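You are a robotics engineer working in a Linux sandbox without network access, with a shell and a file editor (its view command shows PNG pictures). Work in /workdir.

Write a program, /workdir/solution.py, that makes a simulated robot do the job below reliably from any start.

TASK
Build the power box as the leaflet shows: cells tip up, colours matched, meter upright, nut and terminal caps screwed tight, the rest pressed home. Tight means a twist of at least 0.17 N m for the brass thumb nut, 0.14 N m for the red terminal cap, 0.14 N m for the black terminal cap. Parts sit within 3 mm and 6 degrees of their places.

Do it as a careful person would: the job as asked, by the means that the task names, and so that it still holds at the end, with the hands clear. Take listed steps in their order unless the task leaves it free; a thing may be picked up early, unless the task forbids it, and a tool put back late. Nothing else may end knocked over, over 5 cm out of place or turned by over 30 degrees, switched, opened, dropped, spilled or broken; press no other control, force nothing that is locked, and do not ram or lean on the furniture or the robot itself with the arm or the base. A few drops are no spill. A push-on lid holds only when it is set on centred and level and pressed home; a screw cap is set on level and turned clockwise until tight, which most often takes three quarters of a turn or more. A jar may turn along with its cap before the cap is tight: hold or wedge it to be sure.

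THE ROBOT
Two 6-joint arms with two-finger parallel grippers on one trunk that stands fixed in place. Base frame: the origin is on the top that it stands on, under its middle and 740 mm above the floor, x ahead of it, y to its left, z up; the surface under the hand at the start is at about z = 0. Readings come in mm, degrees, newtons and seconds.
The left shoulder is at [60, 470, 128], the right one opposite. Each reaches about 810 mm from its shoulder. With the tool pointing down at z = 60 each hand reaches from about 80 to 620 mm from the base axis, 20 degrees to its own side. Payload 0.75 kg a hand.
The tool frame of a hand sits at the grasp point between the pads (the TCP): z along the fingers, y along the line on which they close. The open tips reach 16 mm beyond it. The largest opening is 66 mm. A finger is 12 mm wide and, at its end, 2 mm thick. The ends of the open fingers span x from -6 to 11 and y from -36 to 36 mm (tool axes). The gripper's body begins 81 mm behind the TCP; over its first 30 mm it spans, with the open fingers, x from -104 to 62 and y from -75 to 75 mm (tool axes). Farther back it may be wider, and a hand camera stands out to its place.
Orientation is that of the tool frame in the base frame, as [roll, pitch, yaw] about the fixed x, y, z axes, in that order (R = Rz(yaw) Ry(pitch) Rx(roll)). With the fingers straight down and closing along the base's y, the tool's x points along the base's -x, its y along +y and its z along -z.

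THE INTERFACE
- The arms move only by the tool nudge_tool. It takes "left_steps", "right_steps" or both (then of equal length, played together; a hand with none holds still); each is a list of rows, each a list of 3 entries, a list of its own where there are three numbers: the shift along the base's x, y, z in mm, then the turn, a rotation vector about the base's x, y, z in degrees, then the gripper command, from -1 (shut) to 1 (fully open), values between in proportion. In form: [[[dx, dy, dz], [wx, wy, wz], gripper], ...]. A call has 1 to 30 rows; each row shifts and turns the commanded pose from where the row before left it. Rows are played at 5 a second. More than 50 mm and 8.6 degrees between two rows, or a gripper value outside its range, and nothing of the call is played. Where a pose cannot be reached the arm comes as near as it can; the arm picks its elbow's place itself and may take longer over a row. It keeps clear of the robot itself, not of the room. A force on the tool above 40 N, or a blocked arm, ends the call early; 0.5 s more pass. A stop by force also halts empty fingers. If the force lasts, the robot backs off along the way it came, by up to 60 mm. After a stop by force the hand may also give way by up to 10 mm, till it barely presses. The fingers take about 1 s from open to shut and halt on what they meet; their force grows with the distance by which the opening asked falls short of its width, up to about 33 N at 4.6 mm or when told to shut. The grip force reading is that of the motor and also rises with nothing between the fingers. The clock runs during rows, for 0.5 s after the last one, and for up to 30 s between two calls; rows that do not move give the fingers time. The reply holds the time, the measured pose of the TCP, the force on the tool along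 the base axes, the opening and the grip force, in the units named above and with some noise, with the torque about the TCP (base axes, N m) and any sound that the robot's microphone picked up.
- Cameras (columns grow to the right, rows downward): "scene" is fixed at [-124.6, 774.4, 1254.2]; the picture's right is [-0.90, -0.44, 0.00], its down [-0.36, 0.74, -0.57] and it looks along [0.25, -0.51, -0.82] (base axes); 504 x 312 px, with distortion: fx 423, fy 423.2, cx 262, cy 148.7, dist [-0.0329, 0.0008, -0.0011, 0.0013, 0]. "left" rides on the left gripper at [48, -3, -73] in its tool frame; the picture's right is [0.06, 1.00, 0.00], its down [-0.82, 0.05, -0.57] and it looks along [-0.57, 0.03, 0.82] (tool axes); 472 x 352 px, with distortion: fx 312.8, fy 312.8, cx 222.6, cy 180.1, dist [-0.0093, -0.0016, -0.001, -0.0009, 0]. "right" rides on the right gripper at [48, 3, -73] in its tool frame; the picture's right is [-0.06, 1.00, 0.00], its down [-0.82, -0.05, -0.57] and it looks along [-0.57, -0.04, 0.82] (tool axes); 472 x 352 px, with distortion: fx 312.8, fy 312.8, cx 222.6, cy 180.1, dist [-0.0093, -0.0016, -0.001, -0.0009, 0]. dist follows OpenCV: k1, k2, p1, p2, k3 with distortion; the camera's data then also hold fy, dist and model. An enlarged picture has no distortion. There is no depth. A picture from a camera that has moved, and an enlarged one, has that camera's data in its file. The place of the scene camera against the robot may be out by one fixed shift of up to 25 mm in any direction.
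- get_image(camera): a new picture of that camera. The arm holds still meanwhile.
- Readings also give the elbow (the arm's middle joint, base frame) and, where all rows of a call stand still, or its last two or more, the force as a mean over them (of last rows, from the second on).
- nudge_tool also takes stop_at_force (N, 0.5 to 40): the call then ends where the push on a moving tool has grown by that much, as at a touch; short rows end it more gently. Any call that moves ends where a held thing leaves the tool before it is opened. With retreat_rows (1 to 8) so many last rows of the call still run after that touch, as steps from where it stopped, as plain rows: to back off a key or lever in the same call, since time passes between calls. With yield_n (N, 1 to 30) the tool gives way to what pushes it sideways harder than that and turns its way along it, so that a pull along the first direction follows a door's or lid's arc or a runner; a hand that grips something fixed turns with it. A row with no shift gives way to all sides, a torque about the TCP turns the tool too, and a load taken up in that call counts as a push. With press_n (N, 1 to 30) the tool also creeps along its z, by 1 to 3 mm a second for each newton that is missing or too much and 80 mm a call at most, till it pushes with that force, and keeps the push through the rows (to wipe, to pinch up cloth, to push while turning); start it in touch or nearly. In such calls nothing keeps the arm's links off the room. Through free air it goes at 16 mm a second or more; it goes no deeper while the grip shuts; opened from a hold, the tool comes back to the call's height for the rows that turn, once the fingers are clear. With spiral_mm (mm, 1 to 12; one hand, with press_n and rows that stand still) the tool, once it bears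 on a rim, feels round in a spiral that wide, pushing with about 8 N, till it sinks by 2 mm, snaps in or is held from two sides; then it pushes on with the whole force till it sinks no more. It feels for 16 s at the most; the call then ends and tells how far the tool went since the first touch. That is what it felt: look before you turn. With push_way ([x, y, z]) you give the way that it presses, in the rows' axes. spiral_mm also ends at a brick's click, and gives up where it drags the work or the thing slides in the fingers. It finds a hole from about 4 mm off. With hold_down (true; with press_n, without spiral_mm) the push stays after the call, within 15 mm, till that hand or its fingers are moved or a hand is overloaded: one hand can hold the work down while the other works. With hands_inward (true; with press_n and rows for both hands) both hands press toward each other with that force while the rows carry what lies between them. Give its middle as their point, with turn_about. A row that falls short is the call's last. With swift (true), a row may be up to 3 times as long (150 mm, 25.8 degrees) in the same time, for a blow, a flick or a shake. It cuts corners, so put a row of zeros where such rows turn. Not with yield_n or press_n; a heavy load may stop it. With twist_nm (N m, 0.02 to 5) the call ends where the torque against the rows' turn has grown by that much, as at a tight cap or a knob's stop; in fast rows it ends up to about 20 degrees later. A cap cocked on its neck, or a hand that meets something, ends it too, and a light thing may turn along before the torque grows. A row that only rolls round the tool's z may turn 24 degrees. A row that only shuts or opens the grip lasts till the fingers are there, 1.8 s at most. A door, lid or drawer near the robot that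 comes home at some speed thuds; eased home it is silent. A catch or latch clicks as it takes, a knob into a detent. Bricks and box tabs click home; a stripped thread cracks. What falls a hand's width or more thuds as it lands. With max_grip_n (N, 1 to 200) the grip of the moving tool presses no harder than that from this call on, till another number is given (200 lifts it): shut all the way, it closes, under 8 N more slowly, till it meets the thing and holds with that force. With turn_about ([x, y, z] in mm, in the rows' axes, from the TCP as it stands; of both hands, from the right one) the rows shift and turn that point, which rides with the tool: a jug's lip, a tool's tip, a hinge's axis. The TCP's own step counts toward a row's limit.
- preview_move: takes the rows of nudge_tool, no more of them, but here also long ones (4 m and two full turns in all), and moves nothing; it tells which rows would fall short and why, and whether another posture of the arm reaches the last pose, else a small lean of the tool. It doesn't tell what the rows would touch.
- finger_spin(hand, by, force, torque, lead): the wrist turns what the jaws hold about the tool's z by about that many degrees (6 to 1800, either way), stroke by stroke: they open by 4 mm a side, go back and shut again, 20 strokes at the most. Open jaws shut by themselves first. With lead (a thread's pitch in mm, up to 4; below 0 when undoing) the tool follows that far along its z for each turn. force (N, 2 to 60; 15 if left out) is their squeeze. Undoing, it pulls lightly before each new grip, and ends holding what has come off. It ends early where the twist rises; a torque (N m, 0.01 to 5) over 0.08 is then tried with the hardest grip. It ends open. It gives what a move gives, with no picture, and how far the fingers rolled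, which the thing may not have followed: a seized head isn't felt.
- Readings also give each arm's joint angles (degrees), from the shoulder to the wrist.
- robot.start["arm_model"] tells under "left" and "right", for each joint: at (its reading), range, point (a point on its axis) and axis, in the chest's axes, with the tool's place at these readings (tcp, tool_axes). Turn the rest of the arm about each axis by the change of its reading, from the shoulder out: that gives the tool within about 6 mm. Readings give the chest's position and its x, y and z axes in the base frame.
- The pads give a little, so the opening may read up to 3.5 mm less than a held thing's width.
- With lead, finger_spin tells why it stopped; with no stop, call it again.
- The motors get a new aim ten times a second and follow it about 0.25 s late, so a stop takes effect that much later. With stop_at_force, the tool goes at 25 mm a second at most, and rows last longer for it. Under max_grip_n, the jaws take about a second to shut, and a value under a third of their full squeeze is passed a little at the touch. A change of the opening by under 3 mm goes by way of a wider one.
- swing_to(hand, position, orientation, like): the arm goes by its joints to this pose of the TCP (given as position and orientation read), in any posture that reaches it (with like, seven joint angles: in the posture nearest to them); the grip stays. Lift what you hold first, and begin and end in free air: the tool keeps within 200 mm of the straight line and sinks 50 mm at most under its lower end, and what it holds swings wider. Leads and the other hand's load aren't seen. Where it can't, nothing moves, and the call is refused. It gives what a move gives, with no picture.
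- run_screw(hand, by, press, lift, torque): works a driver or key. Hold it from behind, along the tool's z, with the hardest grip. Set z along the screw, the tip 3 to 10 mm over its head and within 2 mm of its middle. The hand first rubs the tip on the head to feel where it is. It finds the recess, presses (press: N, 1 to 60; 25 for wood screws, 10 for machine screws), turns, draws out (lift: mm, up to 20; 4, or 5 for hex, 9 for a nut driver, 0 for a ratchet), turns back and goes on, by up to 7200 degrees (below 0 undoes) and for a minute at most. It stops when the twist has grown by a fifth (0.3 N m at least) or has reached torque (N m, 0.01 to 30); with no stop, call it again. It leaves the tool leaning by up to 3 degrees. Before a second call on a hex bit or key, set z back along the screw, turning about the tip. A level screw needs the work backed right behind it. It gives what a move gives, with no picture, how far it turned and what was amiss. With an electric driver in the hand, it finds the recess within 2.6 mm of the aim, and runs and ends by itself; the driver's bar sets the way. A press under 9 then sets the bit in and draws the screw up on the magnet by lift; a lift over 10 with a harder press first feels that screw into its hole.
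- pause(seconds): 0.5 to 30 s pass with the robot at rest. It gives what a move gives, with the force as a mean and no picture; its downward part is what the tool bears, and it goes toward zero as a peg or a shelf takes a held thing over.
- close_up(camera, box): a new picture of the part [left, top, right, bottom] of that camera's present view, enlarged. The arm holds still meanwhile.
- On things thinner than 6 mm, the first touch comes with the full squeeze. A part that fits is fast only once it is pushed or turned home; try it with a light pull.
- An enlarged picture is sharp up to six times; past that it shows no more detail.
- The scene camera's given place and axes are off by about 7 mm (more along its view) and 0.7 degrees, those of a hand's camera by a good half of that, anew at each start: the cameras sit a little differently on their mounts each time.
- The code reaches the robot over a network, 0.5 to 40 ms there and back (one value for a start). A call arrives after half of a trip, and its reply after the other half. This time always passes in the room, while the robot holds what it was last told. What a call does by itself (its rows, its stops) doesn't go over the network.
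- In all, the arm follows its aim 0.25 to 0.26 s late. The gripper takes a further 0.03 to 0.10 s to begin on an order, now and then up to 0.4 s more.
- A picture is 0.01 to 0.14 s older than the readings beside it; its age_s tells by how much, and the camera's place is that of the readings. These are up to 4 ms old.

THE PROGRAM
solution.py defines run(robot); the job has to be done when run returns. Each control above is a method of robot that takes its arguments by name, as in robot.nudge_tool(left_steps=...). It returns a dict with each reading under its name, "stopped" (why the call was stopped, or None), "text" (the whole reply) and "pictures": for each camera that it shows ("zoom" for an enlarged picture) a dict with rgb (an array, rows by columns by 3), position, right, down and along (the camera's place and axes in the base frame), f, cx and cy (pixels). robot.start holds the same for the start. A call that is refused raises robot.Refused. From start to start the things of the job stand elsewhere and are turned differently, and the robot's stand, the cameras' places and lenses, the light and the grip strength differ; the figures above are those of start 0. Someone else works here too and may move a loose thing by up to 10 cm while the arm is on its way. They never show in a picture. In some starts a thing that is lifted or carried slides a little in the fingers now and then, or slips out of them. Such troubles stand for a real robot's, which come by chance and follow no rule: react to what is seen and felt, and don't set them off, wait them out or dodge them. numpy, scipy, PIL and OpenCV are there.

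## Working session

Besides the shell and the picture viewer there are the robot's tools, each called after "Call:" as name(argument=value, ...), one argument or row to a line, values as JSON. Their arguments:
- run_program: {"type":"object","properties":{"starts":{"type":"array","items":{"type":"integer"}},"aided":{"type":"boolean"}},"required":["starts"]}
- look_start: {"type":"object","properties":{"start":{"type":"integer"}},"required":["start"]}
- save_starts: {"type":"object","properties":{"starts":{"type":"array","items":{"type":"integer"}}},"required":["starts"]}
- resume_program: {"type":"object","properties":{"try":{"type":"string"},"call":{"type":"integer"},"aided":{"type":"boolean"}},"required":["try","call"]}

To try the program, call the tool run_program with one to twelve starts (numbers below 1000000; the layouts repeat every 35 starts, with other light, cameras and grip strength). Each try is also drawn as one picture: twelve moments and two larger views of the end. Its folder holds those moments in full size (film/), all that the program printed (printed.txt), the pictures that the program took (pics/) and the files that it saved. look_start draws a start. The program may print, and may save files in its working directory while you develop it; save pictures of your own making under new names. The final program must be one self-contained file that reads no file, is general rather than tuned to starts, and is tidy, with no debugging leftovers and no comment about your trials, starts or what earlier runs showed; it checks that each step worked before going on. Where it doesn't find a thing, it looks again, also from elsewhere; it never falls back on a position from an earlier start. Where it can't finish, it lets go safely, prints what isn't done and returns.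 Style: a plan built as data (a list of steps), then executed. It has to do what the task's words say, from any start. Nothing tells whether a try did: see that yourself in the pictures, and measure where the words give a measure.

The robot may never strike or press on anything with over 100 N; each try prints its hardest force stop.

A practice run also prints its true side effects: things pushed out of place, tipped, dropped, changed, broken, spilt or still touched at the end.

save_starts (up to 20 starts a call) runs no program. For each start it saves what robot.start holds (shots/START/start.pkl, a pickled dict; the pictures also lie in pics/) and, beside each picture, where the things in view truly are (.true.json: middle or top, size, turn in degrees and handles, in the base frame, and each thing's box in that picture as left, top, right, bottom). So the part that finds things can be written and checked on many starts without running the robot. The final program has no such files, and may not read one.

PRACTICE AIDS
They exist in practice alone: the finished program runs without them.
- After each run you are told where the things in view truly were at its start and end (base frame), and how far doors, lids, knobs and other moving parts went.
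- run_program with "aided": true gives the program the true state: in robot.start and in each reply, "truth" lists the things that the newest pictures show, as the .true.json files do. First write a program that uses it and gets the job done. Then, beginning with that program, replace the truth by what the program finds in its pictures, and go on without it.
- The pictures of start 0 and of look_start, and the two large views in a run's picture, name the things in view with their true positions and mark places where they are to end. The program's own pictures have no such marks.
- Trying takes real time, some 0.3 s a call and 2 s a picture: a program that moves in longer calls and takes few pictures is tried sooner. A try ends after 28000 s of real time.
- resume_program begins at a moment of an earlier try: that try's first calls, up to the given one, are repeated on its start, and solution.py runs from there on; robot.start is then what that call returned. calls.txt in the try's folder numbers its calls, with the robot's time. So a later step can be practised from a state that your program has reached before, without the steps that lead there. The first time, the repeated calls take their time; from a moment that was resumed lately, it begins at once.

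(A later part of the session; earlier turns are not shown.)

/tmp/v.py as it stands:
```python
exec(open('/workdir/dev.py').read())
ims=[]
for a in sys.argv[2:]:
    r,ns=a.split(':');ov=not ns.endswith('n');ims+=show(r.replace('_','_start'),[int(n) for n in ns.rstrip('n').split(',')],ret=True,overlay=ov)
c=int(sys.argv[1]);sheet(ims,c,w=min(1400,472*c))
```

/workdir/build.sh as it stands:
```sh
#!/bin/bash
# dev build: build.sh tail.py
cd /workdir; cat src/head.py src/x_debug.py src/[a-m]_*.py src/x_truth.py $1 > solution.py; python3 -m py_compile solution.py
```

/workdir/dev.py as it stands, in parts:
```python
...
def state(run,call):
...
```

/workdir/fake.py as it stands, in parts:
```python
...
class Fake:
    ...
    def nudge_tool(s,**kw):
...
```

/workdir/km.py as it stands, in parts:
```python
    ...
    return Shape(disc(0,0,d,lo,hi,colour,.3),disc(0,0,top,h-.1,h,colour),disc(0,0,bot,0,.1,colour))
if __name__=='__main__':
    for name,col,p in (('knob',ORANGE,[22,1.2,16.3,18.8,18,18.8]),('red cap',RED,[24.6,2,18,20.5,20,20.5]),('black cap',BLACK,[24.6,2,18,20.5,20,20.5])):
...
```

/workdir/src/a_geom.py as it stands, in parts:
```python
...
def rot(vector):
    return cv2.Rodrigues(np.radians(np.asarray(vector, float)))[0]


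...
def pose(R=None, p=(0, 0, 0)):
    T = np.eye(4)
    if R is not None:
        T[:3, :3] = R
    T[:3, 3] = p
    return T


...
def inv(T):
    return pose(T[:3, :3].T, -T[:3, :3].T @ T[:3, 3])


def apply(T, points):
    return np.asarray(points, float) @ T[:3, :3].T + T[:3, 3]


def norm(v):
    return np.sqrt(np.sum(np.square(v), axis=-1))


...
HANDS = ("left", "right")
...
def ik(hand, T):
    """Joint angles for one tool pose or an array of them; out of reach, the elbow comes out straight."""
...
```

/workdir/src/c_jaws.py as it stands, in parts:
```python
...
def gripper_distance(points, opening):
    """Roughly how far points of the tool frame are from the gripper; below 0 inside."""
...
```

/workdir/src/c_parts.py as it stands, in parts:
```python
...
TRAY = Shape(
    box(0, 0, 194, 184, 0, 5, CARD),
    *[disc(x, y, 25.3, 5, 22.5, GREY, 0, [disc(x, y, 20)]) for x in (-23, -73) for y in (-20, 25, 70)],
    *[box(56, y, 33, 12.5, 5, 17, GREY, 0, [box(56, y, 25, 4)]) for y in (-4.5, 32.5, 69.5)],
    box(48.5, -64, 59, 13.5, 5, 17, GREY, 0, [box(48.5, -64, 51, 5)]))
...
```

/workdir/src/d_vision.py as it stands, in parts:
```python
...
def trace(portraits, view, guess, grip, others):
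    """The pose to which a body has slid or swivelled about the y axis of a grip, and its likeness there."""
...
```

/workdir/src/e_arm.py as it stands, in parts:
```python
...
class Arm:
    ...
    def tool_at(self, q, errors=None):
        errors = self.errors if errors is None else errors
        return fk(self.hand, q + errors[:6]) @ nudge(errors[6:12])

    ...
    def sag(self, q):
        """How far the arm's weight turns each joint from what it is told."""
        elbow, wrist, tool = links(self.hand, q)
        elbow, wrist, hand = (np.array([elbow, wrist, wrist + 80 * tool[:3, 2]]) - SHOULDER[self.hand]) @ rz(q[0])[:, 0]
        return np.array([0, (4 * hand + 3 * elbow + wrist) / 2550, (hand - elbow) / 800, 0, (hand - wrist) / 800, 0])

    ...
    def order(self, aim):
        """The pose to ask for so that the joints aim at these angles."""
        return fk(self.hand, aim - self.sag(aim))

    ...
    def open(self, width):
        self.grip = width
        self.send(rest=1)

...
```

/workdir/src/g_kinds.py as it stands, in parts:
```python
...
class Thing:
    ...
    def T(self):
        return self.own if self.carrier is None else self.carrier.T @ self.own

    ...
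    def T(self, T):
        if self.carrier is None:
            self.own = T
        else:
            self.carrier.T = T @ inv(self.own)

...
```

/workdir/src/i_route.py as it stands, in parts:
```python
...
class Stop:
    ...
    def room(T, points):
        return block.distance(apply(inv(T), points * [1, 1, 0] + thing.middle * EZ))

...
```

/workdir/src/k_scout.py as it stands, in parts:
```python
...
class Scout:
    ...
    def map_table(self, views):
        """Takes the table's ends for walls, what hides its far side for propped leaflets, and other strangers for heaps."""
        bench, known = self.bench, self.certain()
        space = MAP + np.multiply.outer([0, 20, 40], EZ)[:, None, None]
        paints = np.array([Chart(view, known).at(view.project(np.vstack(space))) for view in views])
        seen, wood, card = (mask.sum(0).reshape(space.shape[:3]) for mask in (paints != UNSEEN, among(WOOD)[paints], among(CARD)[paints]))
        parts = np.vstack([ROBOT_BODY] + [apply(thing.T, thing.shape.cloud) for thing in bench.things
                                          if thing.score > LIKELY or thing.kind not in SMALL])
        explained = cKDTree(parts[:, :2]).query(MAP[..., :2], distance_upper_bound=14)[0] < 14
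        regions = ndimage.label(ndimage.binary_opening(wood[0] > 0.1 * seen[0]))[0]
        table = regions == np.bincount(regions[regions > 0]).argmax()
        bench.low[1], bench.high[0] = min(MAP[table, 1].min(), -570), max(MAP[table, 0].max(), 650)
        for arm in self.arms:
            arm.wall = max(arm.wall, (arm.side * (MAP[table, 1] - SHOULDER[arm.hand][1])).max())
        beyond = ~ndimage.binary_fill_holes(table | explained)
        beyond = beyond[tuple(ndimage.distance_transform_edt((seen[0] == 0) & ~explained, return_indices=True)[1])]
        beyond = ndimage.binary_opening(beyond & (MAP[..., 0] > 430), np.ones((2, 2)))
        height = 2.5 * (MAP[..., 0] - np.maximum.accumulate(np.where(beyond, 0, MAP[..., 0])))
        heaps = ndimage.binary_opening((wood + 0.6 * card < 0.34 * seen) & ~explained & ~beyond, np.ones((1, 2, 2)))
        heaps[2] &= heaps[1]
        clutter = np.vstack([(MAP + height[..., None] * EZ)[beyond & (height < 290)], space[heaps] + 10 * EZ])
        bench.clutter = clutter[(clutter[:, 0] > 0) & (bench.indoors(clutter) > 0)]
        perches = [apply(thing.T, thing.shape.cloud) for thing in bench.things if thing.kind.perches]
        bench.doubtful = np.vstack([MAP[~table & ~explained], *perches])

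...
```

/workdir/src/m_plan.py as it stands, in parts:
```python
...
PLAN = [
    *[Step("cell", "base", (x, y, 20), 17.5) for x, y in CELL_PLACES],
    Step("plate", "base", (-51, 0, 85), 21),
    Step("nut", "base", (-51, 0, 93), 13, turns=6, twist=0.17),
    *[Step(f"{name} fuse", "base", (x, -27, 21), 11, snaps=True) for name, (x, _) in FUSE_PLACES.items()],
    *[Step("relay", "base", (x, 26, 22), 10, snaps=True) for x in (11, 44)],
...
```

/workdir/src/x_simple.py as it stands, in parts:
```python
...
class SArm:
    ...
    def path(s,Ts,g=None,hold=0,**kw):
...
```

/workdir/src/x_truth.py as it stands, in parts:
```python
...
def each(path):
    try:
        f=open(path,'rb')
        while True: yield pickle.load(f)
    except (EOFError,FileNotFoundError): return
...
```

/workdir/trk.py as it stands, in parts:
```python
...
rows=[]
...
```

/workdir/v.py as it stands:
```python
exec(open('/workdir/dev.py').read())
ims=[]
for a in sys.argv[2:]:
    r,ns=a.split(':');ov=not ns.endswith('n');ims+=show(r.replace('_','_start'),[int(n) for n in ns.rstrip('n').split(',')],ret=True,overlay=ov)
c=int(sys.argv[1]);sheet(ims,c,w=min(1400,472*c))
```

View /workdir/runs/039_start266/film.png

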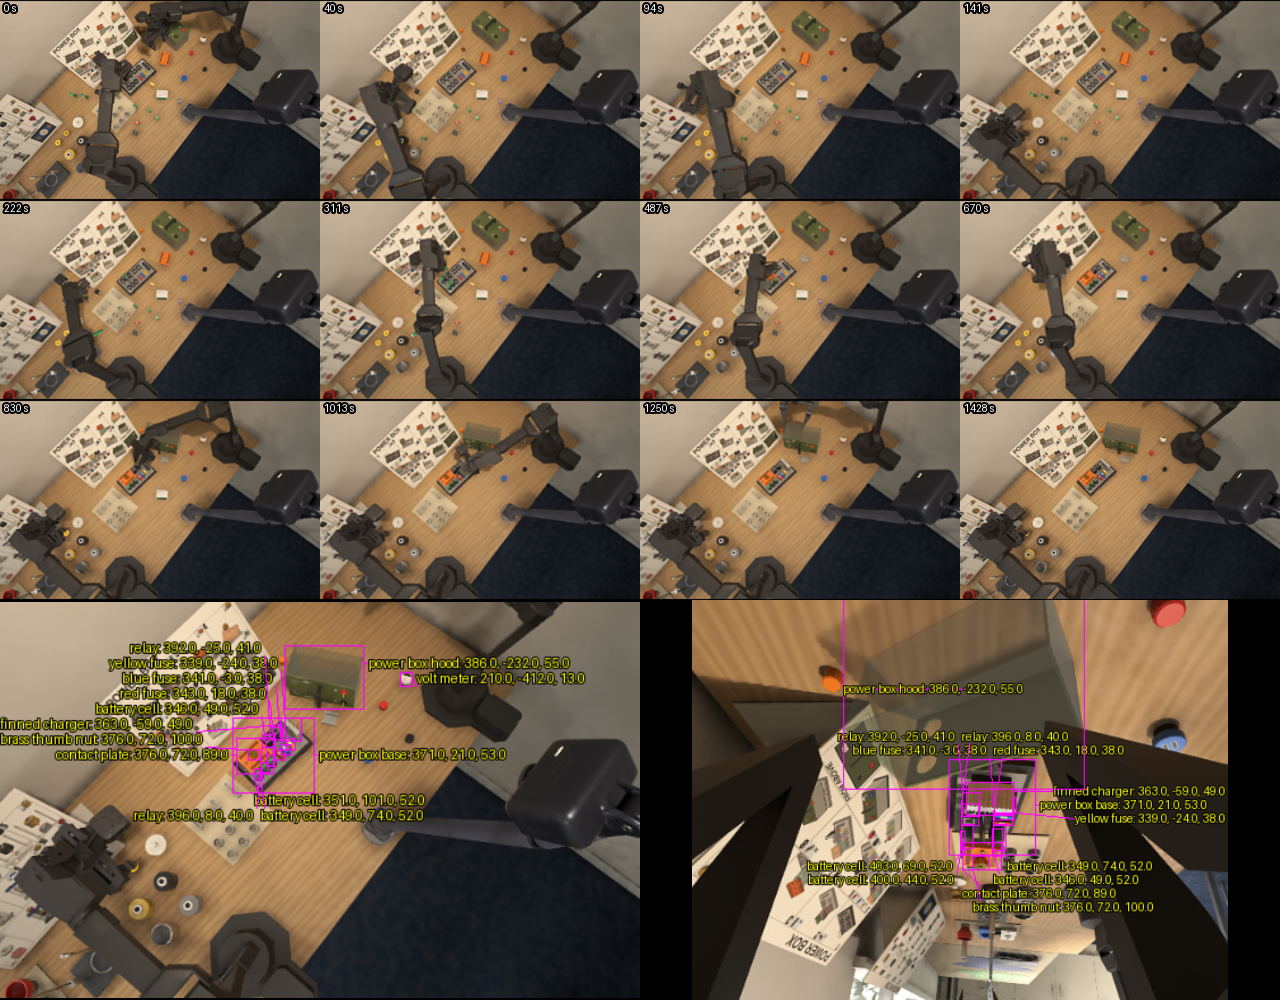

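```bash
cd /workdir && W=260 X="witness|sink|gauge" ./rng 039_266 676 735; sed -n 40,80p dev.py
```

```text
676 > l{5} [399.48 13.13 106.22] F [-3.6 3.7 -6.2] M [-0.3, -0.18, 0.01] w 28.8 0.1 
676 ===== 12 relay
676 travel left [-44.51 30.95 35.17 38.27 115.6 94.72] level 130 0 slack 7.96
677 > l{11} [465.6 230.79 315.28] F [ 18.8 -19.3 12.9] M [0.01, 0.35, 0.19] w 65.9 0.0 
678 travel left [-73.99 14.86 86.78 54.78 74.3 147.5 ] level 0 0 slack 12.0
679 > l{15} [339.32 71.79 225.55] F [ 4.5 -15.4 0.6] M [0.17, 0.19, 0.36] w 65.9 0.0 
680 travel left [ -8.8 -17.35 108.93 -9.41 81.32 43.64] level 0 0 slack 12.0
681 > l{26} [345.21 400.07 226.73] F [11.3 -2.1 2.5] M [0.08, -0.33, 0.05] w 65.9 0.0 
682 STUDY relay view 293 0.73 1.0 known 0.65 best relay 0.73 [-1.66 0.88 -0.03 -0.67 0.77 0.12] [461.0 228.8 11.5 | 159.7 89.1 178.8]
682 route relay 105 [('left', '[482.9 236.3 22.4 | 179.7 17.2 -161.0]', '[220.0 -89.9 23.7 | 180.0 18.0 90.0]'), ('right', '[220.0 -103.4 21.0 | 180.0 54.0 -90.0]', '[394.4 -28.7 59.3 | -180.0 -35.8 84.1]')]
682 travel left [-35.73 22.59 92.91 15.08 55.63 -66.12] level 0 0 slack 3.27
683 > l{12} [471.91 231.57 61.37] F [-6.8 5.5 2.1] M [0.18, 0.3, 0.08] w 37.0 0.1 
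684 locate relay view 296 0.77 1.0 known 0.73 best relay 0.83 [ 1.3 0.75 -0.35 0.75 -1.08 -0. ] [462.3 229.5 10.8 | 56.0 89.2 75.1]
685 > l{1} [475.44 233.44 50.8 ] F [ 1.8 -0.4 4.7] M [0.14, 0.28, 0.14] w 37.0 0.1 
686 > l{4} [484.22 236.74 24.59] F [ 2. -0.5 5.5] M [0.17, 0.29, 0.15] w 37.0 0.0 
689 between view 297 0.72 1.0 [-0.21 -0.44 0.68 0.16 0.07 -0.01]
690 > l{1} [482.85 237.39 22.99] F [-4.7 2.7 0.2] M [-0.17, -0.35, -0.1] w 23.9 25.0 
690 gripped 23.9 of 25
690 travel left [-72.06 39.28 66.55 -8.65 57.19 18.07] level 130 0 slack 3.59
691 > l{30} [218.94 -87.6 86.02] F [ 1.1 -1.9 4.8] M [0.25, 0.0, -0.06] w 23.9 24.9 
692 > l{3} [219.5 -87.83 47.48] F [ 1.2 -1.6 4.5] M [0.38, 0.04, -0.09] w 23.9 24.7 
694 > l{3} [220.61 -89. 29.86] F [0.5 0. 4.9] M [0.34, 0.21, -0.05] w 23.9 25.6 
696 put [222.9 -68.2 14.2 | 74.3 89.5 -15.4] [220.0 -67.0 12.5 | 90.0 90.0 0.0]
697 > l{1} [223.1 -90.93 25.93] F [ 2.8 -10.2 -1.2] M [0.31, 0.2, -0.03] w 23.9 24.7 
698 > l{1} [223.11 -90.93 26.62] F [ 1.6 -5.1 -0.3] M [0.37, 0.05, -0.09] w 37.0 0.0 
699 > l{4} [224.09 -80.45 65.71] F [ 6.1 -18.2 -3.9] M [-0.34, -0.08, 0.06] w 37.0 0.0 
699 route relay 69 [('right', '[222.9 -104.7 21.0 | 180.0 54.0 -90.0]', '[394.4 -28.7 59.3 | -180.0 -35.8 84.1]')]
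699 travel left [ 0. -12. 95. -15. 90. 90.] level 70 0 slack 12.0
700 > l{15} [376.42 424.32 274.53] F [11. -0.9 4.6] M [0.12, -0.33, 0.12] w 37.0 0.0 
700 travel right [ 31.78 -15.96 151.28 71.7 45.44 -120.93] level 100 0 slack 2.26
701 > r{10} [ 222.46 -216.24 99.25] F [1.8 0.5 4.3] M [-0.05, 0.06, 0.21] w 37.0 0.1 
702 locate relay view 299 0.78 0.99 known 0.83 best relay 0.84 [-0.14 5.08 0.52 0.22 -0.03 -0. ] [222.8 -63.1 13.1 | 173.0 89.8 83.0]
703 > r{4} [ 219.2 -124.56 37.51] F [-4.5 -6. 3.3] M [-0.08, -0.07, 0.09] w 37.0 0.1 
704 > r{4} [ 223.4 -102.15 20.76] F [-4. -5.5 4.5] M [-0.35, -0.18, -0.04] w 37.0 0.1 
706 between view 300 0.59 0.75 [-1.02 -0.16 -0.14 -1.3 -0.09 4.07]
707 > r{1} [221.87 -99.65 21.86] F [ 1.4 2.7 -0.6] M [0.02, 0.01, -0.1] w 23.9 25.1 
707 gripped 23.9 of 25
707 travel right [ 48.03 22.32 80.22 18.87 52.54 129.9 ] level 0 0 slack 10.98
708 > r{30} [323.8 -19.45 128.31] F [-8.7 -9.7 -1.6] M [0.22, -0.14, -0.21] w 23.9 25.0 
709 > r{13} [393.73 -27.3 156.9 ] F [-10.1 -10.6 -3.8] M [0.31, -0.19, -0.12] w 23.9 25.0 
710 sight view 301 0.65 252 [-1. 0.3 -0.26 0.29 0.07 -0.1 ] [373.0 26.4 0.7 | -0.1 0.1 -96.0]
710 travel right [ 48.04 25.71 87.19 23.6 43.27 123.22] level 0 0 slack 4.19
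711 > r{5} [391.84 -29.33 94.07] F [1.3 3.1 5. ] M [-0.32, 0.17, 0.17] w 23.9 25.4 
712 sight view 302 0.62 320 [ 0.32 0.16 -0.57 0.2 0.19 -0.21] [373.4 26.7 0.3 | -0.3 0.2 -96.2]
714 > r{1} [392.96 -29.34 89.42] F [0.2 0.9 3.3] M [-0.26, 0.17, 0.14] w 23.9 25.6 
715 > r{3} [394.16 -27.84 84.68] F [ 0.7 1.7 13.4] M [-1.76, 0.13, -0.12] w 23.9 25.6 
717 sight view 305 0.6 302 [-0.3 -0.01 -0.27 -0.02 0.04 -0.02] [373.1 26.7 0.1 | -0.4 0.2 -96.2]
720 over [-2.0 1.6 26.0 | 1.1 0.2 0.0] [0. 0.] 8.8
720 TRUTH relay [-1.55 0.58 25.95] yaw -6.0 tilt 1 [48.0, 84.0] carrier [371.0, 21.0, 53.0] -96.0
721 > r{6} [394.52 -24.01 81.29] F [-9.4 -8.4 20.2] M [-2.97, -0.23, -0.77] w 23.9 25.3 
722 > r{2} [392.37 -24.23 79.86] F [-1.2 -1.3 11. ] M [-1.28, -0.11, -0.19] w 23.9 25.1 
722 SUNK relay 0 -11.52 [-4.4 -1.4 21.5 | 0.9 -0.7 0.6] drift [-5.12 0.76]
723 > r{3} [392.19 -23.39 83.23] F [ 4.1 5.9 -7. ] M [0.25, -0.22, -0.18] w 23.9 24.9 
724 > r{2} [391.97 -23.64 84.79] F [ 5.6 6.4 -5.4] M [0.07, 0.03, -0.04] w 23.9 24.8 
726 sight view 307 0.61 312 [ 0.49 0.2 0.22 -0.21 -0.12 0.21] [373.5 26.8 0.1 | -0.2 0.0 -96.0]
734 over [-1.0 0.9 26.9 | 0.8 -0.2 0.5] [ 0.92 -0.28] 11.25
734 TRUTH relay [-0.55 0.69 26.95] yaw -6.0 tilt 1 [49.0, 85.0] carrier [371.0, 21.0, 53.0] -96.0
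735 > r{6} [393.34 -25.01 79.82] F [-8.1 -7.7 18.2] M [-2.71, -0.27, -0.71] w 23.9 25.4 
S11=[0,1,2,3,4,7,10,14,20,27,29,30]
def bundle(build,par,free,obs,iters=8,reach=(8,6,4,4,3,3,3,3),sig=3.,priors=None):
    """obs: list of [views,T]"""
    par=dict(par);p0=dict(par);T0=[o[1].copy() for o in obs]
    for it in range(iters):
        rc=reach[min(it,len(reach)-1)]
        sh=build(**par);n=len(free);N=n+6*len(obs)
        shs=[build(**{**par,k:par[k]+1e-4}) for k in free]
        H=np.zeros((N,N));g=np.zeros(N);sc=[]
        for i,ob in enumerate(obs):
            vs,T=ob
            for v in vs:
                o=outline_of(v,sh,T,pitch=5)
                if len(o.points)<5: continue
                eye=apply(inv(T),v.camera[:3,3]);sp=1.5 ** round(math.log(max(5/v.scale(apply(T,sh.middle)),0.7),1.5))
                allp=sh.edges(eye,sp)[1]
                from scipy.spatial import cKDTree
                idx=cKDTree(allp).query(o.points)[1]
                at,nrm,place,worth=o.seek(T,rc);w=max(.8,rc*.35)
                share=worth*np.exp(-.5*(place/w)**2);share*=(o.weight/(share.sum(1)+.25))[:,None]/w**2
                J=np.zeros((len(at),N))
                J[:,n+6*i:n+6*i+6]=edge_slopes(v,apply(T,o.points),nrm,apply(T,sh.middle))
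                for j,s2 in enumerate(shs):
                    e=s2.edges(eye,sp)[1]
                    if len(e)==len(allp): J[:,j]=np.sum((v.project(apply(T,e[idx]))-at)*nrm,1)/1e-4
                J[np.abs(J)>500]=0
                H+=J.T@(J*share.sum(1)[:,None]);g+=J.T@np.sum(share*place,1)
                sc.append(o.weight@np.max(worth*np.exp(-.5*(place/1.3)**2),1)/o.weight.sum())
            P=spread(30,10) if priors is None else priors
            s_=slice(n+6*i,n+6*i+6);H[s_,s_]+=P;g[s_]+=P@change_between(T,T0[i],sh.middle)
        for j,k in enumerate(free): H[j,j]+=1/sig**2;g[j]+=(p0[k]-par[k])/sig**2
        d=np.linalg.solve(H,g)
        for j,k in enumerate(free): par[k]+=d[j]
        for i,ob in enumerate(obs): ob[1]=moved(ob[1],sh.middle,d[n+6*i:n+6*i+6])
    sd=np.sqrt(np.diag(np.linalg.inv(H)))
    print('score %.2f'%np.mean(sc),' '.join(f'{k}={par[k]:.1f}' for j,k in enumerate(free)))
    return par
def defaults(f):
    import inspect
    return {k:v.default for k,v in inspect.signature(f).parameters.items()}
def fits(run): return {(n,k):T for n,k,T in each(f'/workdir/runs/{run}/fits.pkl')}
```

```bash
cd /workdir && awk '$2>660 && $2<680' runs/039_start266/calls.txt | head -3; grep -E "^ *(6[0-9][0-9]|70[0-9]) .*(travel|heard)" runs/039_start266/log.txt | cut -c1-140; cat > /tmp/t.py <<'EOF'
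exec(open('/workdir/dev.py').read())
for d in each('/workdir/runs/039_start266/trace.pkl'):
    if d['call'] in(700,701,708,709):
        r=d['reply'];print(d['call'],r['t'],r['right_joint angles'],r['right_position'],r['right_orientation']);print([l for l in r['text'].split('\n') if not l.startswith(('left','right_','chest'))])
        if d['call']==701: print(np.array([[*a,*b,c] for a,b,c in d['args']['right_steps']]))
EOF
./py /tmp/t.py; ./py v.py 3 039_266:293,294,295,299,300,301n
```

```text
668 660.6 s nudge_tool
669 661.5 s nudge_tool
670 662.4 s nudge_tool
 609  605.0       > nudge_ {'left_steps': 2} [335.15   1.76  58.79] F [ 1.6 -2.8 10. ] M [0.14, -0.08, 0.05] w 7.8 25.2  heard: snap
 614  608.5   travel left [  0. -12.  95. -15.  90.  90.] level 130 0 slack 12.0
 615  612.0   travel right [ 67.04  30.52  76.63  -1.77  65.48 -37.82] level 0 0 slack 5.76
 622  619.2   travel right [ 58.99  31.18  60.02  -3.    80.94 -28.14] level 0 0 slack 8.6
 624  621.3   travel right [ 59.1   32.67  69.39  -2.67  69.75 -29.  ] level 0 0 slack 4.88
 637  631.2       > nudge_ {'right_steps': 2} [341.74 -16.43  53.97] F [ 4.1  8.  15.4] M [-0.19, 0.23, -0.07] w 28.0 25.1  heard: snap
 642  635.0   travel right [ -0. -12.  95.  15.  90. -90.] level 0 0 slack 12.0
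 643  638.1   travel left [-61.62 -21.33 141.19  -2.88  55.98   9.67] level 0 0 slack 12.0
 649  643.8   travel left [-52.33  45.03  33.31  -5.38  95.28  40.73] level 0 0 slack 6.0
 651  647.8   travel left [-52.22  47.91  33.73  -5.51  94.9   40.78] level 0 0 slack 5.95
 671  663.3       > nudge_ {'left_steps': 2} [398.93  10.35  61.73] F [-8.   9.6  9.1] M [-0.02, -0.28, 0.02] w 23.9 25.0  heard: snap
 676  666.7   travel left [-44.51  30.95  35.17  38.27 115.6   94.72] level 130 0 slack 7.96
 678  669.5   travel left [-73.99  14.86  86.78  54.78  74.3  147.5 ] level 0 0 slack 12.0
 680  673.2   travel left [ -8.8  -17.35 108.93  -9.41  81.32  43.64] level 0 0 slack 12.0
 682  679.0   travel left [-35.73  22.59  92.91  15.08  55.63 -66.12] level 0 0 slack 3.27
 690  703.0   travel left [-72.06  39.28  66.55  -8.65  57.19  18.07] level 130 0 slack 3.59
 699  716.8   travel left [  0. -12.  95. -15.  90.  90.] level 70 0 slack 12.0
 700  720.4   travel right [  31.78  -15.96  151.28   71.7    45.44 -120.93] level 100 0 slack 2.26
 707  727.6   travel right [ 48.03  22.32  80.22  18.87  52.54 129.9 ] level 0 0 slack 10.98
700 720.4 [-0.1, -12.2, 0.0, 94.9, 14.9, 90.5, -89.9] [375.2, -418.6, 280.6] [-172.9, 14.9, -88.2]
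['t: 720.4']
701 722.9 [32.5, -15.2, 0.0, 151.3, 72.2, 44.5, -121.8] [203.2, -220.6, 84.6] [-176.1, 48.4, -79.3]
['t: 722.9', "right joints allow a turn about the tool's z of: [290.0, -50.0]"]
[[ -2.39  24.   -12.43   3.12  -0.18   3.47   0.12]
 [-10.59  36.91 -21.29   5.6    0.22   4.63   0.12]
 [-15.53  35.38 -20.88   5.65   0.52   3.65   0.12]
 [-20.26  32.77 -21.03   5.52   0.91   2.56   0.12]
 [-24.82  28.79 -22.12   5.1    1.38   1.35   0.12]
 [-28.85  22.63 -24.28   4.19   1.87   0.01   0.12]
 [-31.75  13.73 -27.38   2.65   2.28  -1.3    0.12]
 [-32.43   2.52 -30.05   0.57   2.4   -2.26   0.12]
 [ -4.14  -0.21 -18.26  -0.29   1.09   0.18   0.12]
 [  0.     0.     0.     0.     0.     0.     0.12]]
708 734.2 [50.0, 18.9, 0.0, 95.1, 40.6, 47.3, 60.8] [311.6, -20.9, 113.2] [150.8, -25.8, 152.7]
['t: 734.2', "right joints allow a turn about the tool's z of: [110.0, -230.0]"]
709 737.3 [48.2, 22.7, 0.0, 79.2, 18.4, 53.5, 130.2] [387.9, -26.5, 146.2] [173.8, -29.0, 91.8]
['t: 737.3', "right joints allow a turn about the tool's z of: [40.0, -300.0]"]
```

View /tmp/a.png

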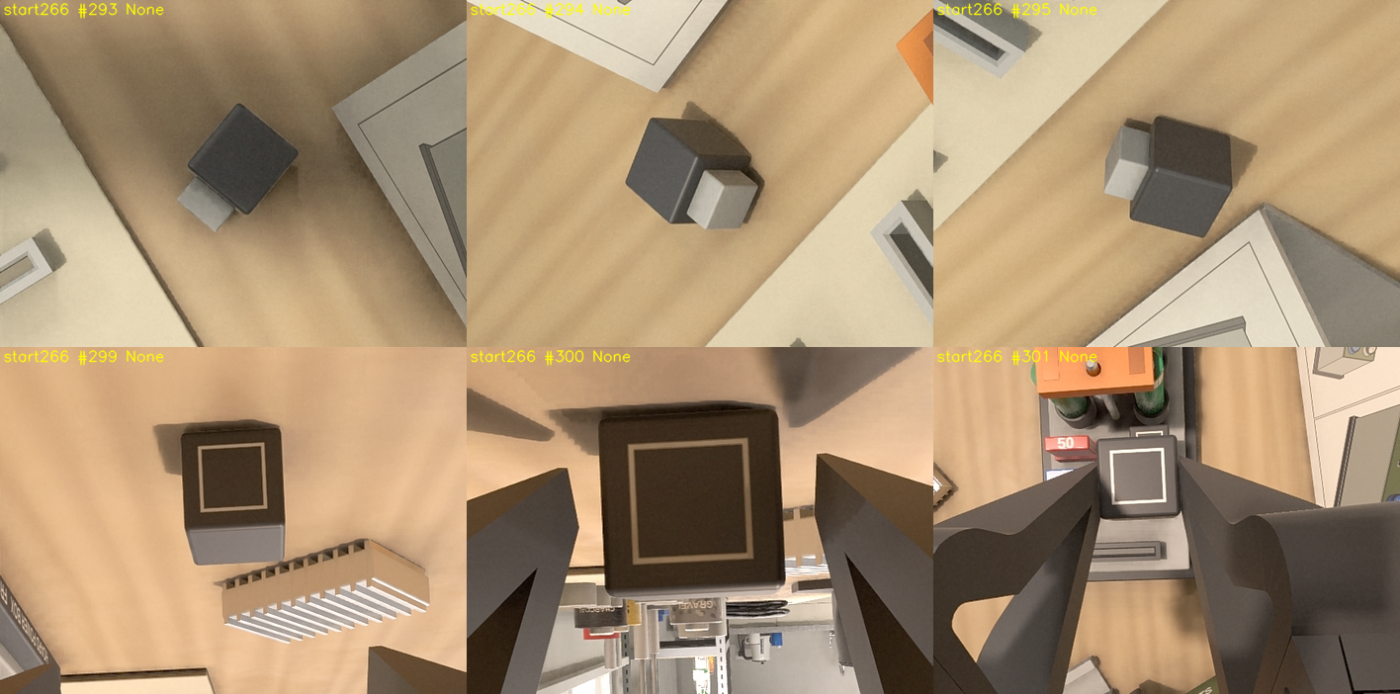

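```bash
cd /workdir && cat > /tmp/tail1.py <<'EOF'
def run(robot):
    def tell(tag):
        r=robot.get_image(camera='scene')
        print(tag,r.get('right_position'),[(t['centre'],t['yaw'],t['tilt']) for t in r['truth'] if 'hood' in t['name']])
    tell('start')
    for d in each('/workdir/runs/039_start266/trace.pkl'):
        if 700<=d['call']<=709:
            k=[k for k in d['args'] if k.endswith('steps')][0];rows=d['args'][k]
            n=30 if d['call']!=708 else 5
            for i in range(0,len(rows),n):
                robot.nudge_tool(**{k:rows[i:i+n]});tell((d['call'],i))
EOF
./build.sh /tmp/tail1.py
```

```text
(no output)
```

Call:
resume_program(
  try="039_start266",
  call=699,
  aided=true,
)

```text
start 266: the program ran to its end; ended at 740 s after 27 calls; force stops 0; side effects: pb relay1 is still touched; picture: runs/040_start266/film.png
truly, at the start (base frame, mm): power box base middle [371.0, 20.0, 53.0], turned -96.0 degrees; battery cell middle [182.0, 129.0, 33.0], turned 152.0 degrees; battery cell middle [512.0, 293.0, 33.0], turned -61.0 degrees; battery cell middle [570.0, 327.0, 33.0], turned 143.0 degrees; battery cell middle [121.0, 135.0, 33.0], turned -44.0 degrees; battery cell middle [252.0, 159.0, 38.0], turned 42.0 degrees; contact plate middle [313.0, -170.0, 14.0], turned -66.0 degrees; brass thumb nut middle [455.0, -138.0, 8.0], turned 161.0 degrees; red fuse middle [191.0, 220.0, 17.0], turned -45.0 degrees; blue fuse middle [85.0, -15.0, 17.0], turned -134.0 degrees; yellow fuse middle [265.0, 3.0, 17.0], turned -80.0 degrees; relay middle [165.0, 269.0, 18.0], turned 107.0 degrees; relay middle [478.0, 229.0, 13.0], turned -71.0 degrees; finned charger middle [186.0, 14.0, 8.0], turned -54.0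 degrees; power box hood middle [387.0, -314.0, 68.0], turned -4.0 degrees; volt meter middle [210.0, -412.0, 13.0], turned 23.0 degrees
truly, at the end (base frame, mm): power box base middle [371.0, 21.0, 53.0], turned -96.0 degrees; battery cell middle [351.0, 101.0, 52.0], turned 108.0 degrees; battery cell middle [349.0, 74.0, 52.0], turned -71.0 degrees; battery cell middle [403.0, 69.0, 52.0], turned 156.0 degrees; battery cell middle [346.0, 49.0, 52.0], turned -66.0 degrees; battery cell middle [400.0, 44.0, 52.0], turned 161.0 degrees; contact plate middle [376.0, 72.0, 89.0], turned 85.0 degrees; brass thumb nut middle [376.0, 72.0, 100.0], turned 98.0 degrees; red fuse middle [343.0, 18.0, 38.0], turned -96.0 degrees; blue fuse middle [341.0, -3.0, 38.0], turned 85.0 degrees; yellow fuse middle [339.0, -24.0, 37.0], turned -96.0 degrees; relay middle [396.0, 8.0, 40.0], turned 85.0 degrees; relay middle [394.0, -25.0, 137.0], turned -5.0 degrees; finned charger middle [186.0, 14.0, 8.0], turned -54.0 degrees; power box hood middle [382.0, -229.0, 55.0], turned 22.0 degrees; volt meter middle [210.0, -412.0, 13.0], turned 23.0 degrees
start None [([387.0, -314.0, 68.0], -4.0, 0)]
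(700, 0) None [([387.0, -314.0, 68.0], -4.0, 0)]
(701, 0) None [([387.0, -314.0, 68.0], -4.0, 0)]
(703, 0) None [([383.0, -230.0, 67.0], 19.0, 85)]
(704, 0) None [([382.0, -229.0, 55.0], 22.0, 90)]
(705, 0) None [([382.0, -229.0, 55.0], 22.0, 90)]
(707, 0) None [([382.0, -229.0, 55.0], 22.0, 90)]
(708, 0) None [([382.0, -229.0, 55.0], 22.0, 90)]
(708, 5) None [([382.0, -229.0, 55.0], 22.0, 90)]
(708, 10) None [([382.0, -229.0, 55.0], 22.0, 90)]
(708, 15) None [([382.0, -229.0, 55.0], 22.0, 90)]
(708, 20) None [([382.0, -229.0, 55.0], 22.0, 90)]
(708, 25) None [([382.0, -229.0, 55.0], 22.0, 90)]
(709, 0) None [([382.0, -229.0, 55.0], 22.0, 90)]
```

```bash
cd /workdir; sed -n 80,140p dev.py; cat routes.py | head -30
```

```text
def fits(run): return {(n,k):T for n,k,T in each(f'/workdir/runs/{run}/fits.pkl')}
def show(run,numbers,cols=3,k=1,w=None,ret=False,overlay=True):
    F=fits(run) if os.path.exists(f'/workdir/runs/{run}/fits.pkl') else {};ims=[]
    for v in load_views(run,lambda d,n:n in numbers):
        im=draw(v,None,None,k=k,text=f'{run[4:]} #{v.number} {v.tag}')
        for (n,name),T in F.items():
            if n==v.number and overlay: draw(v,KINDS[name].shape,T,im,k=k)
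        ims.append(im)
    if ret: return ims
    sheet(ims,cols,w=w)
def flat(v,T,z,half=20,k=10,gridstep=5):
    g=np.arange(-half*k,half*k)/k;X,Y=np.meshgrid(g,-g)
    im=sample((255*(v.rgb/255.)**.7).astype(np.uint8),v.project(apply(T,np.dstack([X,Y,X*0+z]))))
    for a in range(0,2*half*k,gridstep*k):
        for b in range(0,2*half*k,gridstep*k): cv2.circle(im,(a,b),2 if a==b==half*k else 1,(255,0,255),-1)
    return im
exec(open('/workdir/src/x_truth.py').read())
S14=[0,1,3,4,5,6,8,9,10,11]
def scene_data(run):
    """calibrated full views of the untouched table, and the true things"""
    s=int(run.split('start')[1])
    if run.startswith('011'):
        V=[v for v in load_views(run,['survey','finger']) if v.f<400];E=dict(zip(HANDS,pickle.load(open('cal11.pkl','rb'))[s][0]))
    else:
        A=load_views(run);E={v.hand:v.errors for v in A if np.abs(v.errors).max()>0};V=[v for v in A[:28] if v.f<400 and v.hand in E]
    for v in V: v.arm.errors=E[v.hand].copy();v.arm.adopt(v)
    for h in HANDS:
        W=[v for v in V if v.hand==h];g=W and white_balance(W)
        for v in W: v.arm.gains=g
    T=[t for t in map(thing_from_truth,truth(s)) if t];b=T[0]
    d=[v.on_level(v.project(apply(S,b.shape.middle)),b.middle[2])-b.middle for v in V for S,sc in [slid(v,b.shape,b.T,14)] if sc>.35]
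    f=fit(V,b.shape,shift(*np.median(d,0))@b.T,spread((5,5,.1),(.1,.1,.1)),reaches=(4,3));d=f.T[:3,3]-b.T[:3,3]
    for t in T: t.T=shift(*d)@t.T
    return V,T
RUNS=[f'011_start{s}' for s in S11]
def tiles(s):
    V=load_views(f'011_start{s}',['tile']);E=dict(zip(HANDS,pickle.load(open('cal11.pkl','rb'))[s][0]))
    for v in V: v.arm.errors=E[v.hand].copy();v.arm.adopt(v)
    return V
S19=[37,38,40,42,43,47,48,55,56,61,63,64]
def survey_data(s,run='019'):
    base,G=pickle.load(open(f'runs/{run}_start{s}/base.pkl','rb'));out=[]
    for v in load_views(f'{run}_start{s}'):
        v.arm.gains=G[v.hand]
        if not np.abs(v.errors[:6]).max(): continue
        if v.f<320: out.append((v,[]))
        else: out[-1][1].append(v)
    T=[t for t in map(thing_from_truth,truth(s)) if t];d=base[:3,3]-T[0].T[:3,3]
    for t in T: t.T=shift(*d)@t.T
    return base,out,T
def state(run,call):
    d=[d for d in each(f'/workdir/runs/{run}/states.pkl') if d['calls']<=call][-1]
    arms=[Arm.__new__(Arm) for _ in range(2)];B=Bench(arms)
    T=B.things=[Thing(KINDS[t['kind']],t['own']) for t in d['things']];get=lambda i:None if i is None else T[i]
    for t,s in zip(T,d['things']): vars(t).update(s,kind=t.kind,carrier=get(s['carrier']))
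    vars(B).update(d['bench'])
    for a,s in zip(arms,d['arms']): a.bias=np.eye(4);a.wall=250 if s['hand']=='left' else -470-B.low[1];vars(a).update(s,held=get(s['held']))
    return B
exec(open('/workdir/dev.py').read())
from fake import Fake
for s in map(int,sys.argv[1:]):
    rb=Fake(globals(),s);arms=[Arm(rb,h,[]) for h in HANDS];arms[0].wall=250;arms[1].wall=120;B=Bench(arms);B.things=[t for t in map(thing_from_truth,truth(s)) if t];B.clutter=dev_leaflet();B.clutter=B.clutter[cKDTree([t.middle for t in B.things]).query(B.clutter)[0]>45];out=[];t0=time.time()
    b=B.named('base')[0].T;far=[int(min(norm((apply(b,p)-sh)[:2]) for sh in SHOULDER.values())) for p in ([-51,0,0],[-70,-30,0],[-70,30,0])]
    for st in PLAN:
        c=[t for t in B.named(st.part) if t.carrier is None]
        on=B.named(st.onto)[0]
        if not c: t=Thing(KINDS[st.part],shift(*st.place));t.carrier=on;B.things.append(t);continue
        t=min(c,key=lambda t:(t.T[2,2]<.9,-B.elbow_room(t)))
        try:
            next_leg(B,t,on.T@shift(*st.place));cost,r=DBG['route']
            if cost>(110 if st.part=='charger' else 62): out.append('%s %.0f '%(st.part,cost)+' '.join('%s%d/%d'%(HANDS[h][0],angle((a.T@a.grasp(h,f))[:3,2],-EZ)+.5,angle((b.T@b.grasp(h,f))[:3,2],-EZ)+.5) for a,h,f,b in r))
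        except Failed as e: out.append('NONE %s %s'%(st.part,t.middle.round()))
        t.own=shift(*st.place);t.carrier=on
    print(s,far,'%.0fs'%(time.time()-t0),'; '.join(out),flush=True)
```

```bash
cd /workdir && cat > audit.py <<'EOF'
exec(open('/workdir/dev.py').read())
def paths(run):
    S=list(each(f'/workdir/runs/{run}/states.pkl'));last={};B=None;k=-1
    for d in each(f'/workdir/runs/{run}/trace.pkl'):
        h=d['hand'];prev=last.get(h);last[h]=d
        while k+1<len(S) and S[k+1]['calls']<d['call']: k+=1;B=state(run,S[k]['calls'])
        if B is None or prev is None or S[k]['step']>19: continue
        arm=B.arms[HANDS.index(h)];T=arm.order(prev['aim']);Q=[]
        for a,w,g in d['args'][h+'_steps']:
            for f in(.5,.5): T=pose(rot(np.array(w)*f)@T[:3,:3],T[:3,3]+np.array(a)*f);q=ik(h,T);Q.append(q+arm.sag(q))
        yield B,PLAN[S[k]['step']],arm,d,prev,Q
if __name__=='__main__':
  for run in sorted(os.path.basename(r) for a in sys.argv[1:] for r in glob.glob(f'/workdir/runs/{a.replace("_","_start")}*')):
    for B,step,arm,d,prev,Q in paths(run):
        if norm(arm.tool_at(prev['q'])[:3,3]-arm.tool_at(d['q'])[:3,3])<15 and np.abs(prev['q']-d['q']).max()<20: continue
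        things=[t for t in B.things if t.kind.name!=step.part and t.shape is not TRAY];op=d['reply'][arm.hand+'_opening']
        cl=np.vstack([apply(t.T,t.shape.cloud) for t in things]).astype(np.float32);own=np.concatenate([[i]*len(t.shape.cloud) for i,t in enumerate(things)])
        R=[B.room(cl,arm.tool_at(q),op) for q in Q];i=int(np.argmin(R))
        if R[i]<float(os.environ.get('L',4)):
            L=apply(inv(arm.tool_at(Q[i])),cl);j=gripper_distance(L,op).argmin()
            if L[j,2]<-35: print(run,d['call'],step.part,'room %.1f'%R[i],f'{i}/{len(Q)}',things[own[j]].kind.name,L[j].round(),flush=True)
EOF
time ./py audit.py 039 033
```

```text
033_start177 360 plate room -8.2 29/32 hood [  0. -70. -77.]
033_start177 363 plate room -14.8 7/8 hood [  6. -56. -83.]
033_start177 367 plate room -10.0 1/28 hood [ 11. -68. -93.]
033_start177 659 blue fuse room 0.8 7/8 relay [-24.  47. -41.]
033_start177 725 blue fuse room 2.8 6/8 relay [-22. -52. -39.]
033_start178 899 meter room -16.8 15/18 black cap [  25.   31. -144.]
033_start180 378 plate room 2.9 31/34 hood [-16. -64. -37.]
033_start180 381 plate room -9.7 7/8 hood [  9. -68. -78.]
033_start188 1027 black cap room -1.7 25/28 red cap [-75.  19. -81.]
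033_start189 874 red cap room 3.1 31/34 hood [ 66. -28. -68.]
033_start197 535 yellow fuse room -1.7 7/8 plate [ 19. -70. -70.]
033_start197 716 hood room -0.1 7/8 relay [ 24.  46. -64.]
033_start197 822 meter room -2.3 5/8 hood [-40. -46. -83.]
033_start198 791 outlet room 0.0 7/8 hood [-67. -26. -79.]
033_start201 1011 knob room 0.8 7/8 hood [-67.   2. -78.]
033_start203 567 yellow fuse room 3.3 7/8 nut [-77.  33. -76.]
033_start203 669 charger room -7.0 13/20 plate [ -96.  -23. -142.]
033_start203 673 charger room -0.4 1/60 plate [-106.  -27. -147.]
033_start203 682 charger room 0.8 39/44 cell [-106.   31. -149.]
033_start223 628 yellow fuse room -3.6 7/8 relay [ 18. -26. -51.]
033_start223 1016 black cap room 2.4 27/30 red cap [-88.  30. -77.]
039_start257 729 charger room 2.7 7/8 cell [ 67.  26. -84.]
039_start260 598 blue fuse room -29.1 29/32 plate [  -8.   16. -110.]
039_start260 684 relay room -7.7 9/10 hood [  7. -70. -77.]
039_start260 692 relay room 2.9 0/60 hood [-24. -42. -36.]
039_start261 839 red cap room -0.7 25/26 hood [-17.  77. -70.]
039_start261 846 red cap room 2.3 0/50 hood [-24.  80. -78.]
039_start261 929 black cap room 3.3 5/8 hood [ 67.  23. -73.]
039_start261 933 black cap room 3.4 0/26 hood [ 67.  25. -76.]
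039_start262 475 nut room -14.7 9/60 hood [  3.  63. -83.]
039_start262 670 relay room -2.5 7/8 plate [ 20.  75. -72.]
039_start262 749 charger room -4.6 11/22 plate [  57.  -20. -100.]
039_start262 766 charger room 3.4 15/18 black cap [-94.  30. -76.]
039_start262 841 knob room 0.0 7/8 hood [-60.  26. -79.]
039_start262 899 meter room -2.8 9/10 hood [-74. -24. -82.]
039_start262 900 meter room -15.9 1/2 hood [-75. -14. -95.]
039_start264 794 red cap room 2.3 7/8 hood [-74.  27. -77.]
039_start265 383 cell room -21.5 37/42 base [ -0. -48. -90.]
039_start265 853 relay room -3.7 9/12 base [  60.   21. -105.]
039_start265 1027 knob room 1.2 7/8 hood [-64.  13. -78.]
039_start266 406 cell room 3.6 0/10 charger [-110.   25.  -75.]
039_start266 703 relay room -5.6 3/8 hood [ 16. -66. -87.]
039_start266 922 charger room 3.8 7/8 hood [-106.  -34. -153.]
039_start266 925 charger room -9.6 18/22 outlet [-93.  20. -89.]
real	0m37.962s
user	0m35.827s
sys	0m0.573s
```

```bash
cd /workdir && ls && wc -l src/* && ls runs | tail -30
```

```text
__pycache__
audit.py
bak
base.pkl
build.sh
cal11.pkl
cal11.py
calib.py
ch.py
ch2.py
clut.py
clut2.py
det.py
det2.py
detrep.py
detshow.py
dev.py
dims.py
drift.py
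ends
ent.py
fake.py
far.py
fin.py
final.sh
fric.py
kc.py
kc2.py
kin.pkl
km.py
lg
maps.py
mk.sh
mont.py
mp.py
names.py
near.py
pics
plot.py
pushes
pv.py
py
rng
routes.py
runs
scr.py
sg.py
sg2.py
sg3.py
shots
solution.py
src
st
start0
stats.py
stitch.py
stu.py
sub.py
sv.py
taps
tp.py
tr.py
trk.py
trk2.py
tw.py
v.py
   138 src/a_geom.py
   134 src/b_shape.py
    58 src/c_jaws.py
    57 src/c_parts.py
   307 src/d_vision.py
     6 src/doc.py
   291 src/e_arm.py
    71 src/f_calib.py
    97 src/g_kinds.py
   132 src/h_bench.py
    14 src/head.py
   123 src/i_route.py
   223 src/j_find.py
   279 src/k_scout.py
    37 src/kin0.py
   609 src/l_skills.py
    38 src/m_plan.py
   128 src/old_geom.py
    25 src/x_debug.py
    54 src/x_simple.py
    81 src/x_truth.py
  2902 total
033_start223
034_start177
035_start201
036_start201
037_start201
038_start245
038_start246
038_start247
038_start249
038_start251
038_start252
038_start253
038_start254
038_start255
038_start256
038_start258
038_start273
039_start245
039_start256
039_start257
039_start260
039_start261
039_start262
039_start263
039_start264
039_start265
039_start266
039_start269
039_start270
040_start266
```

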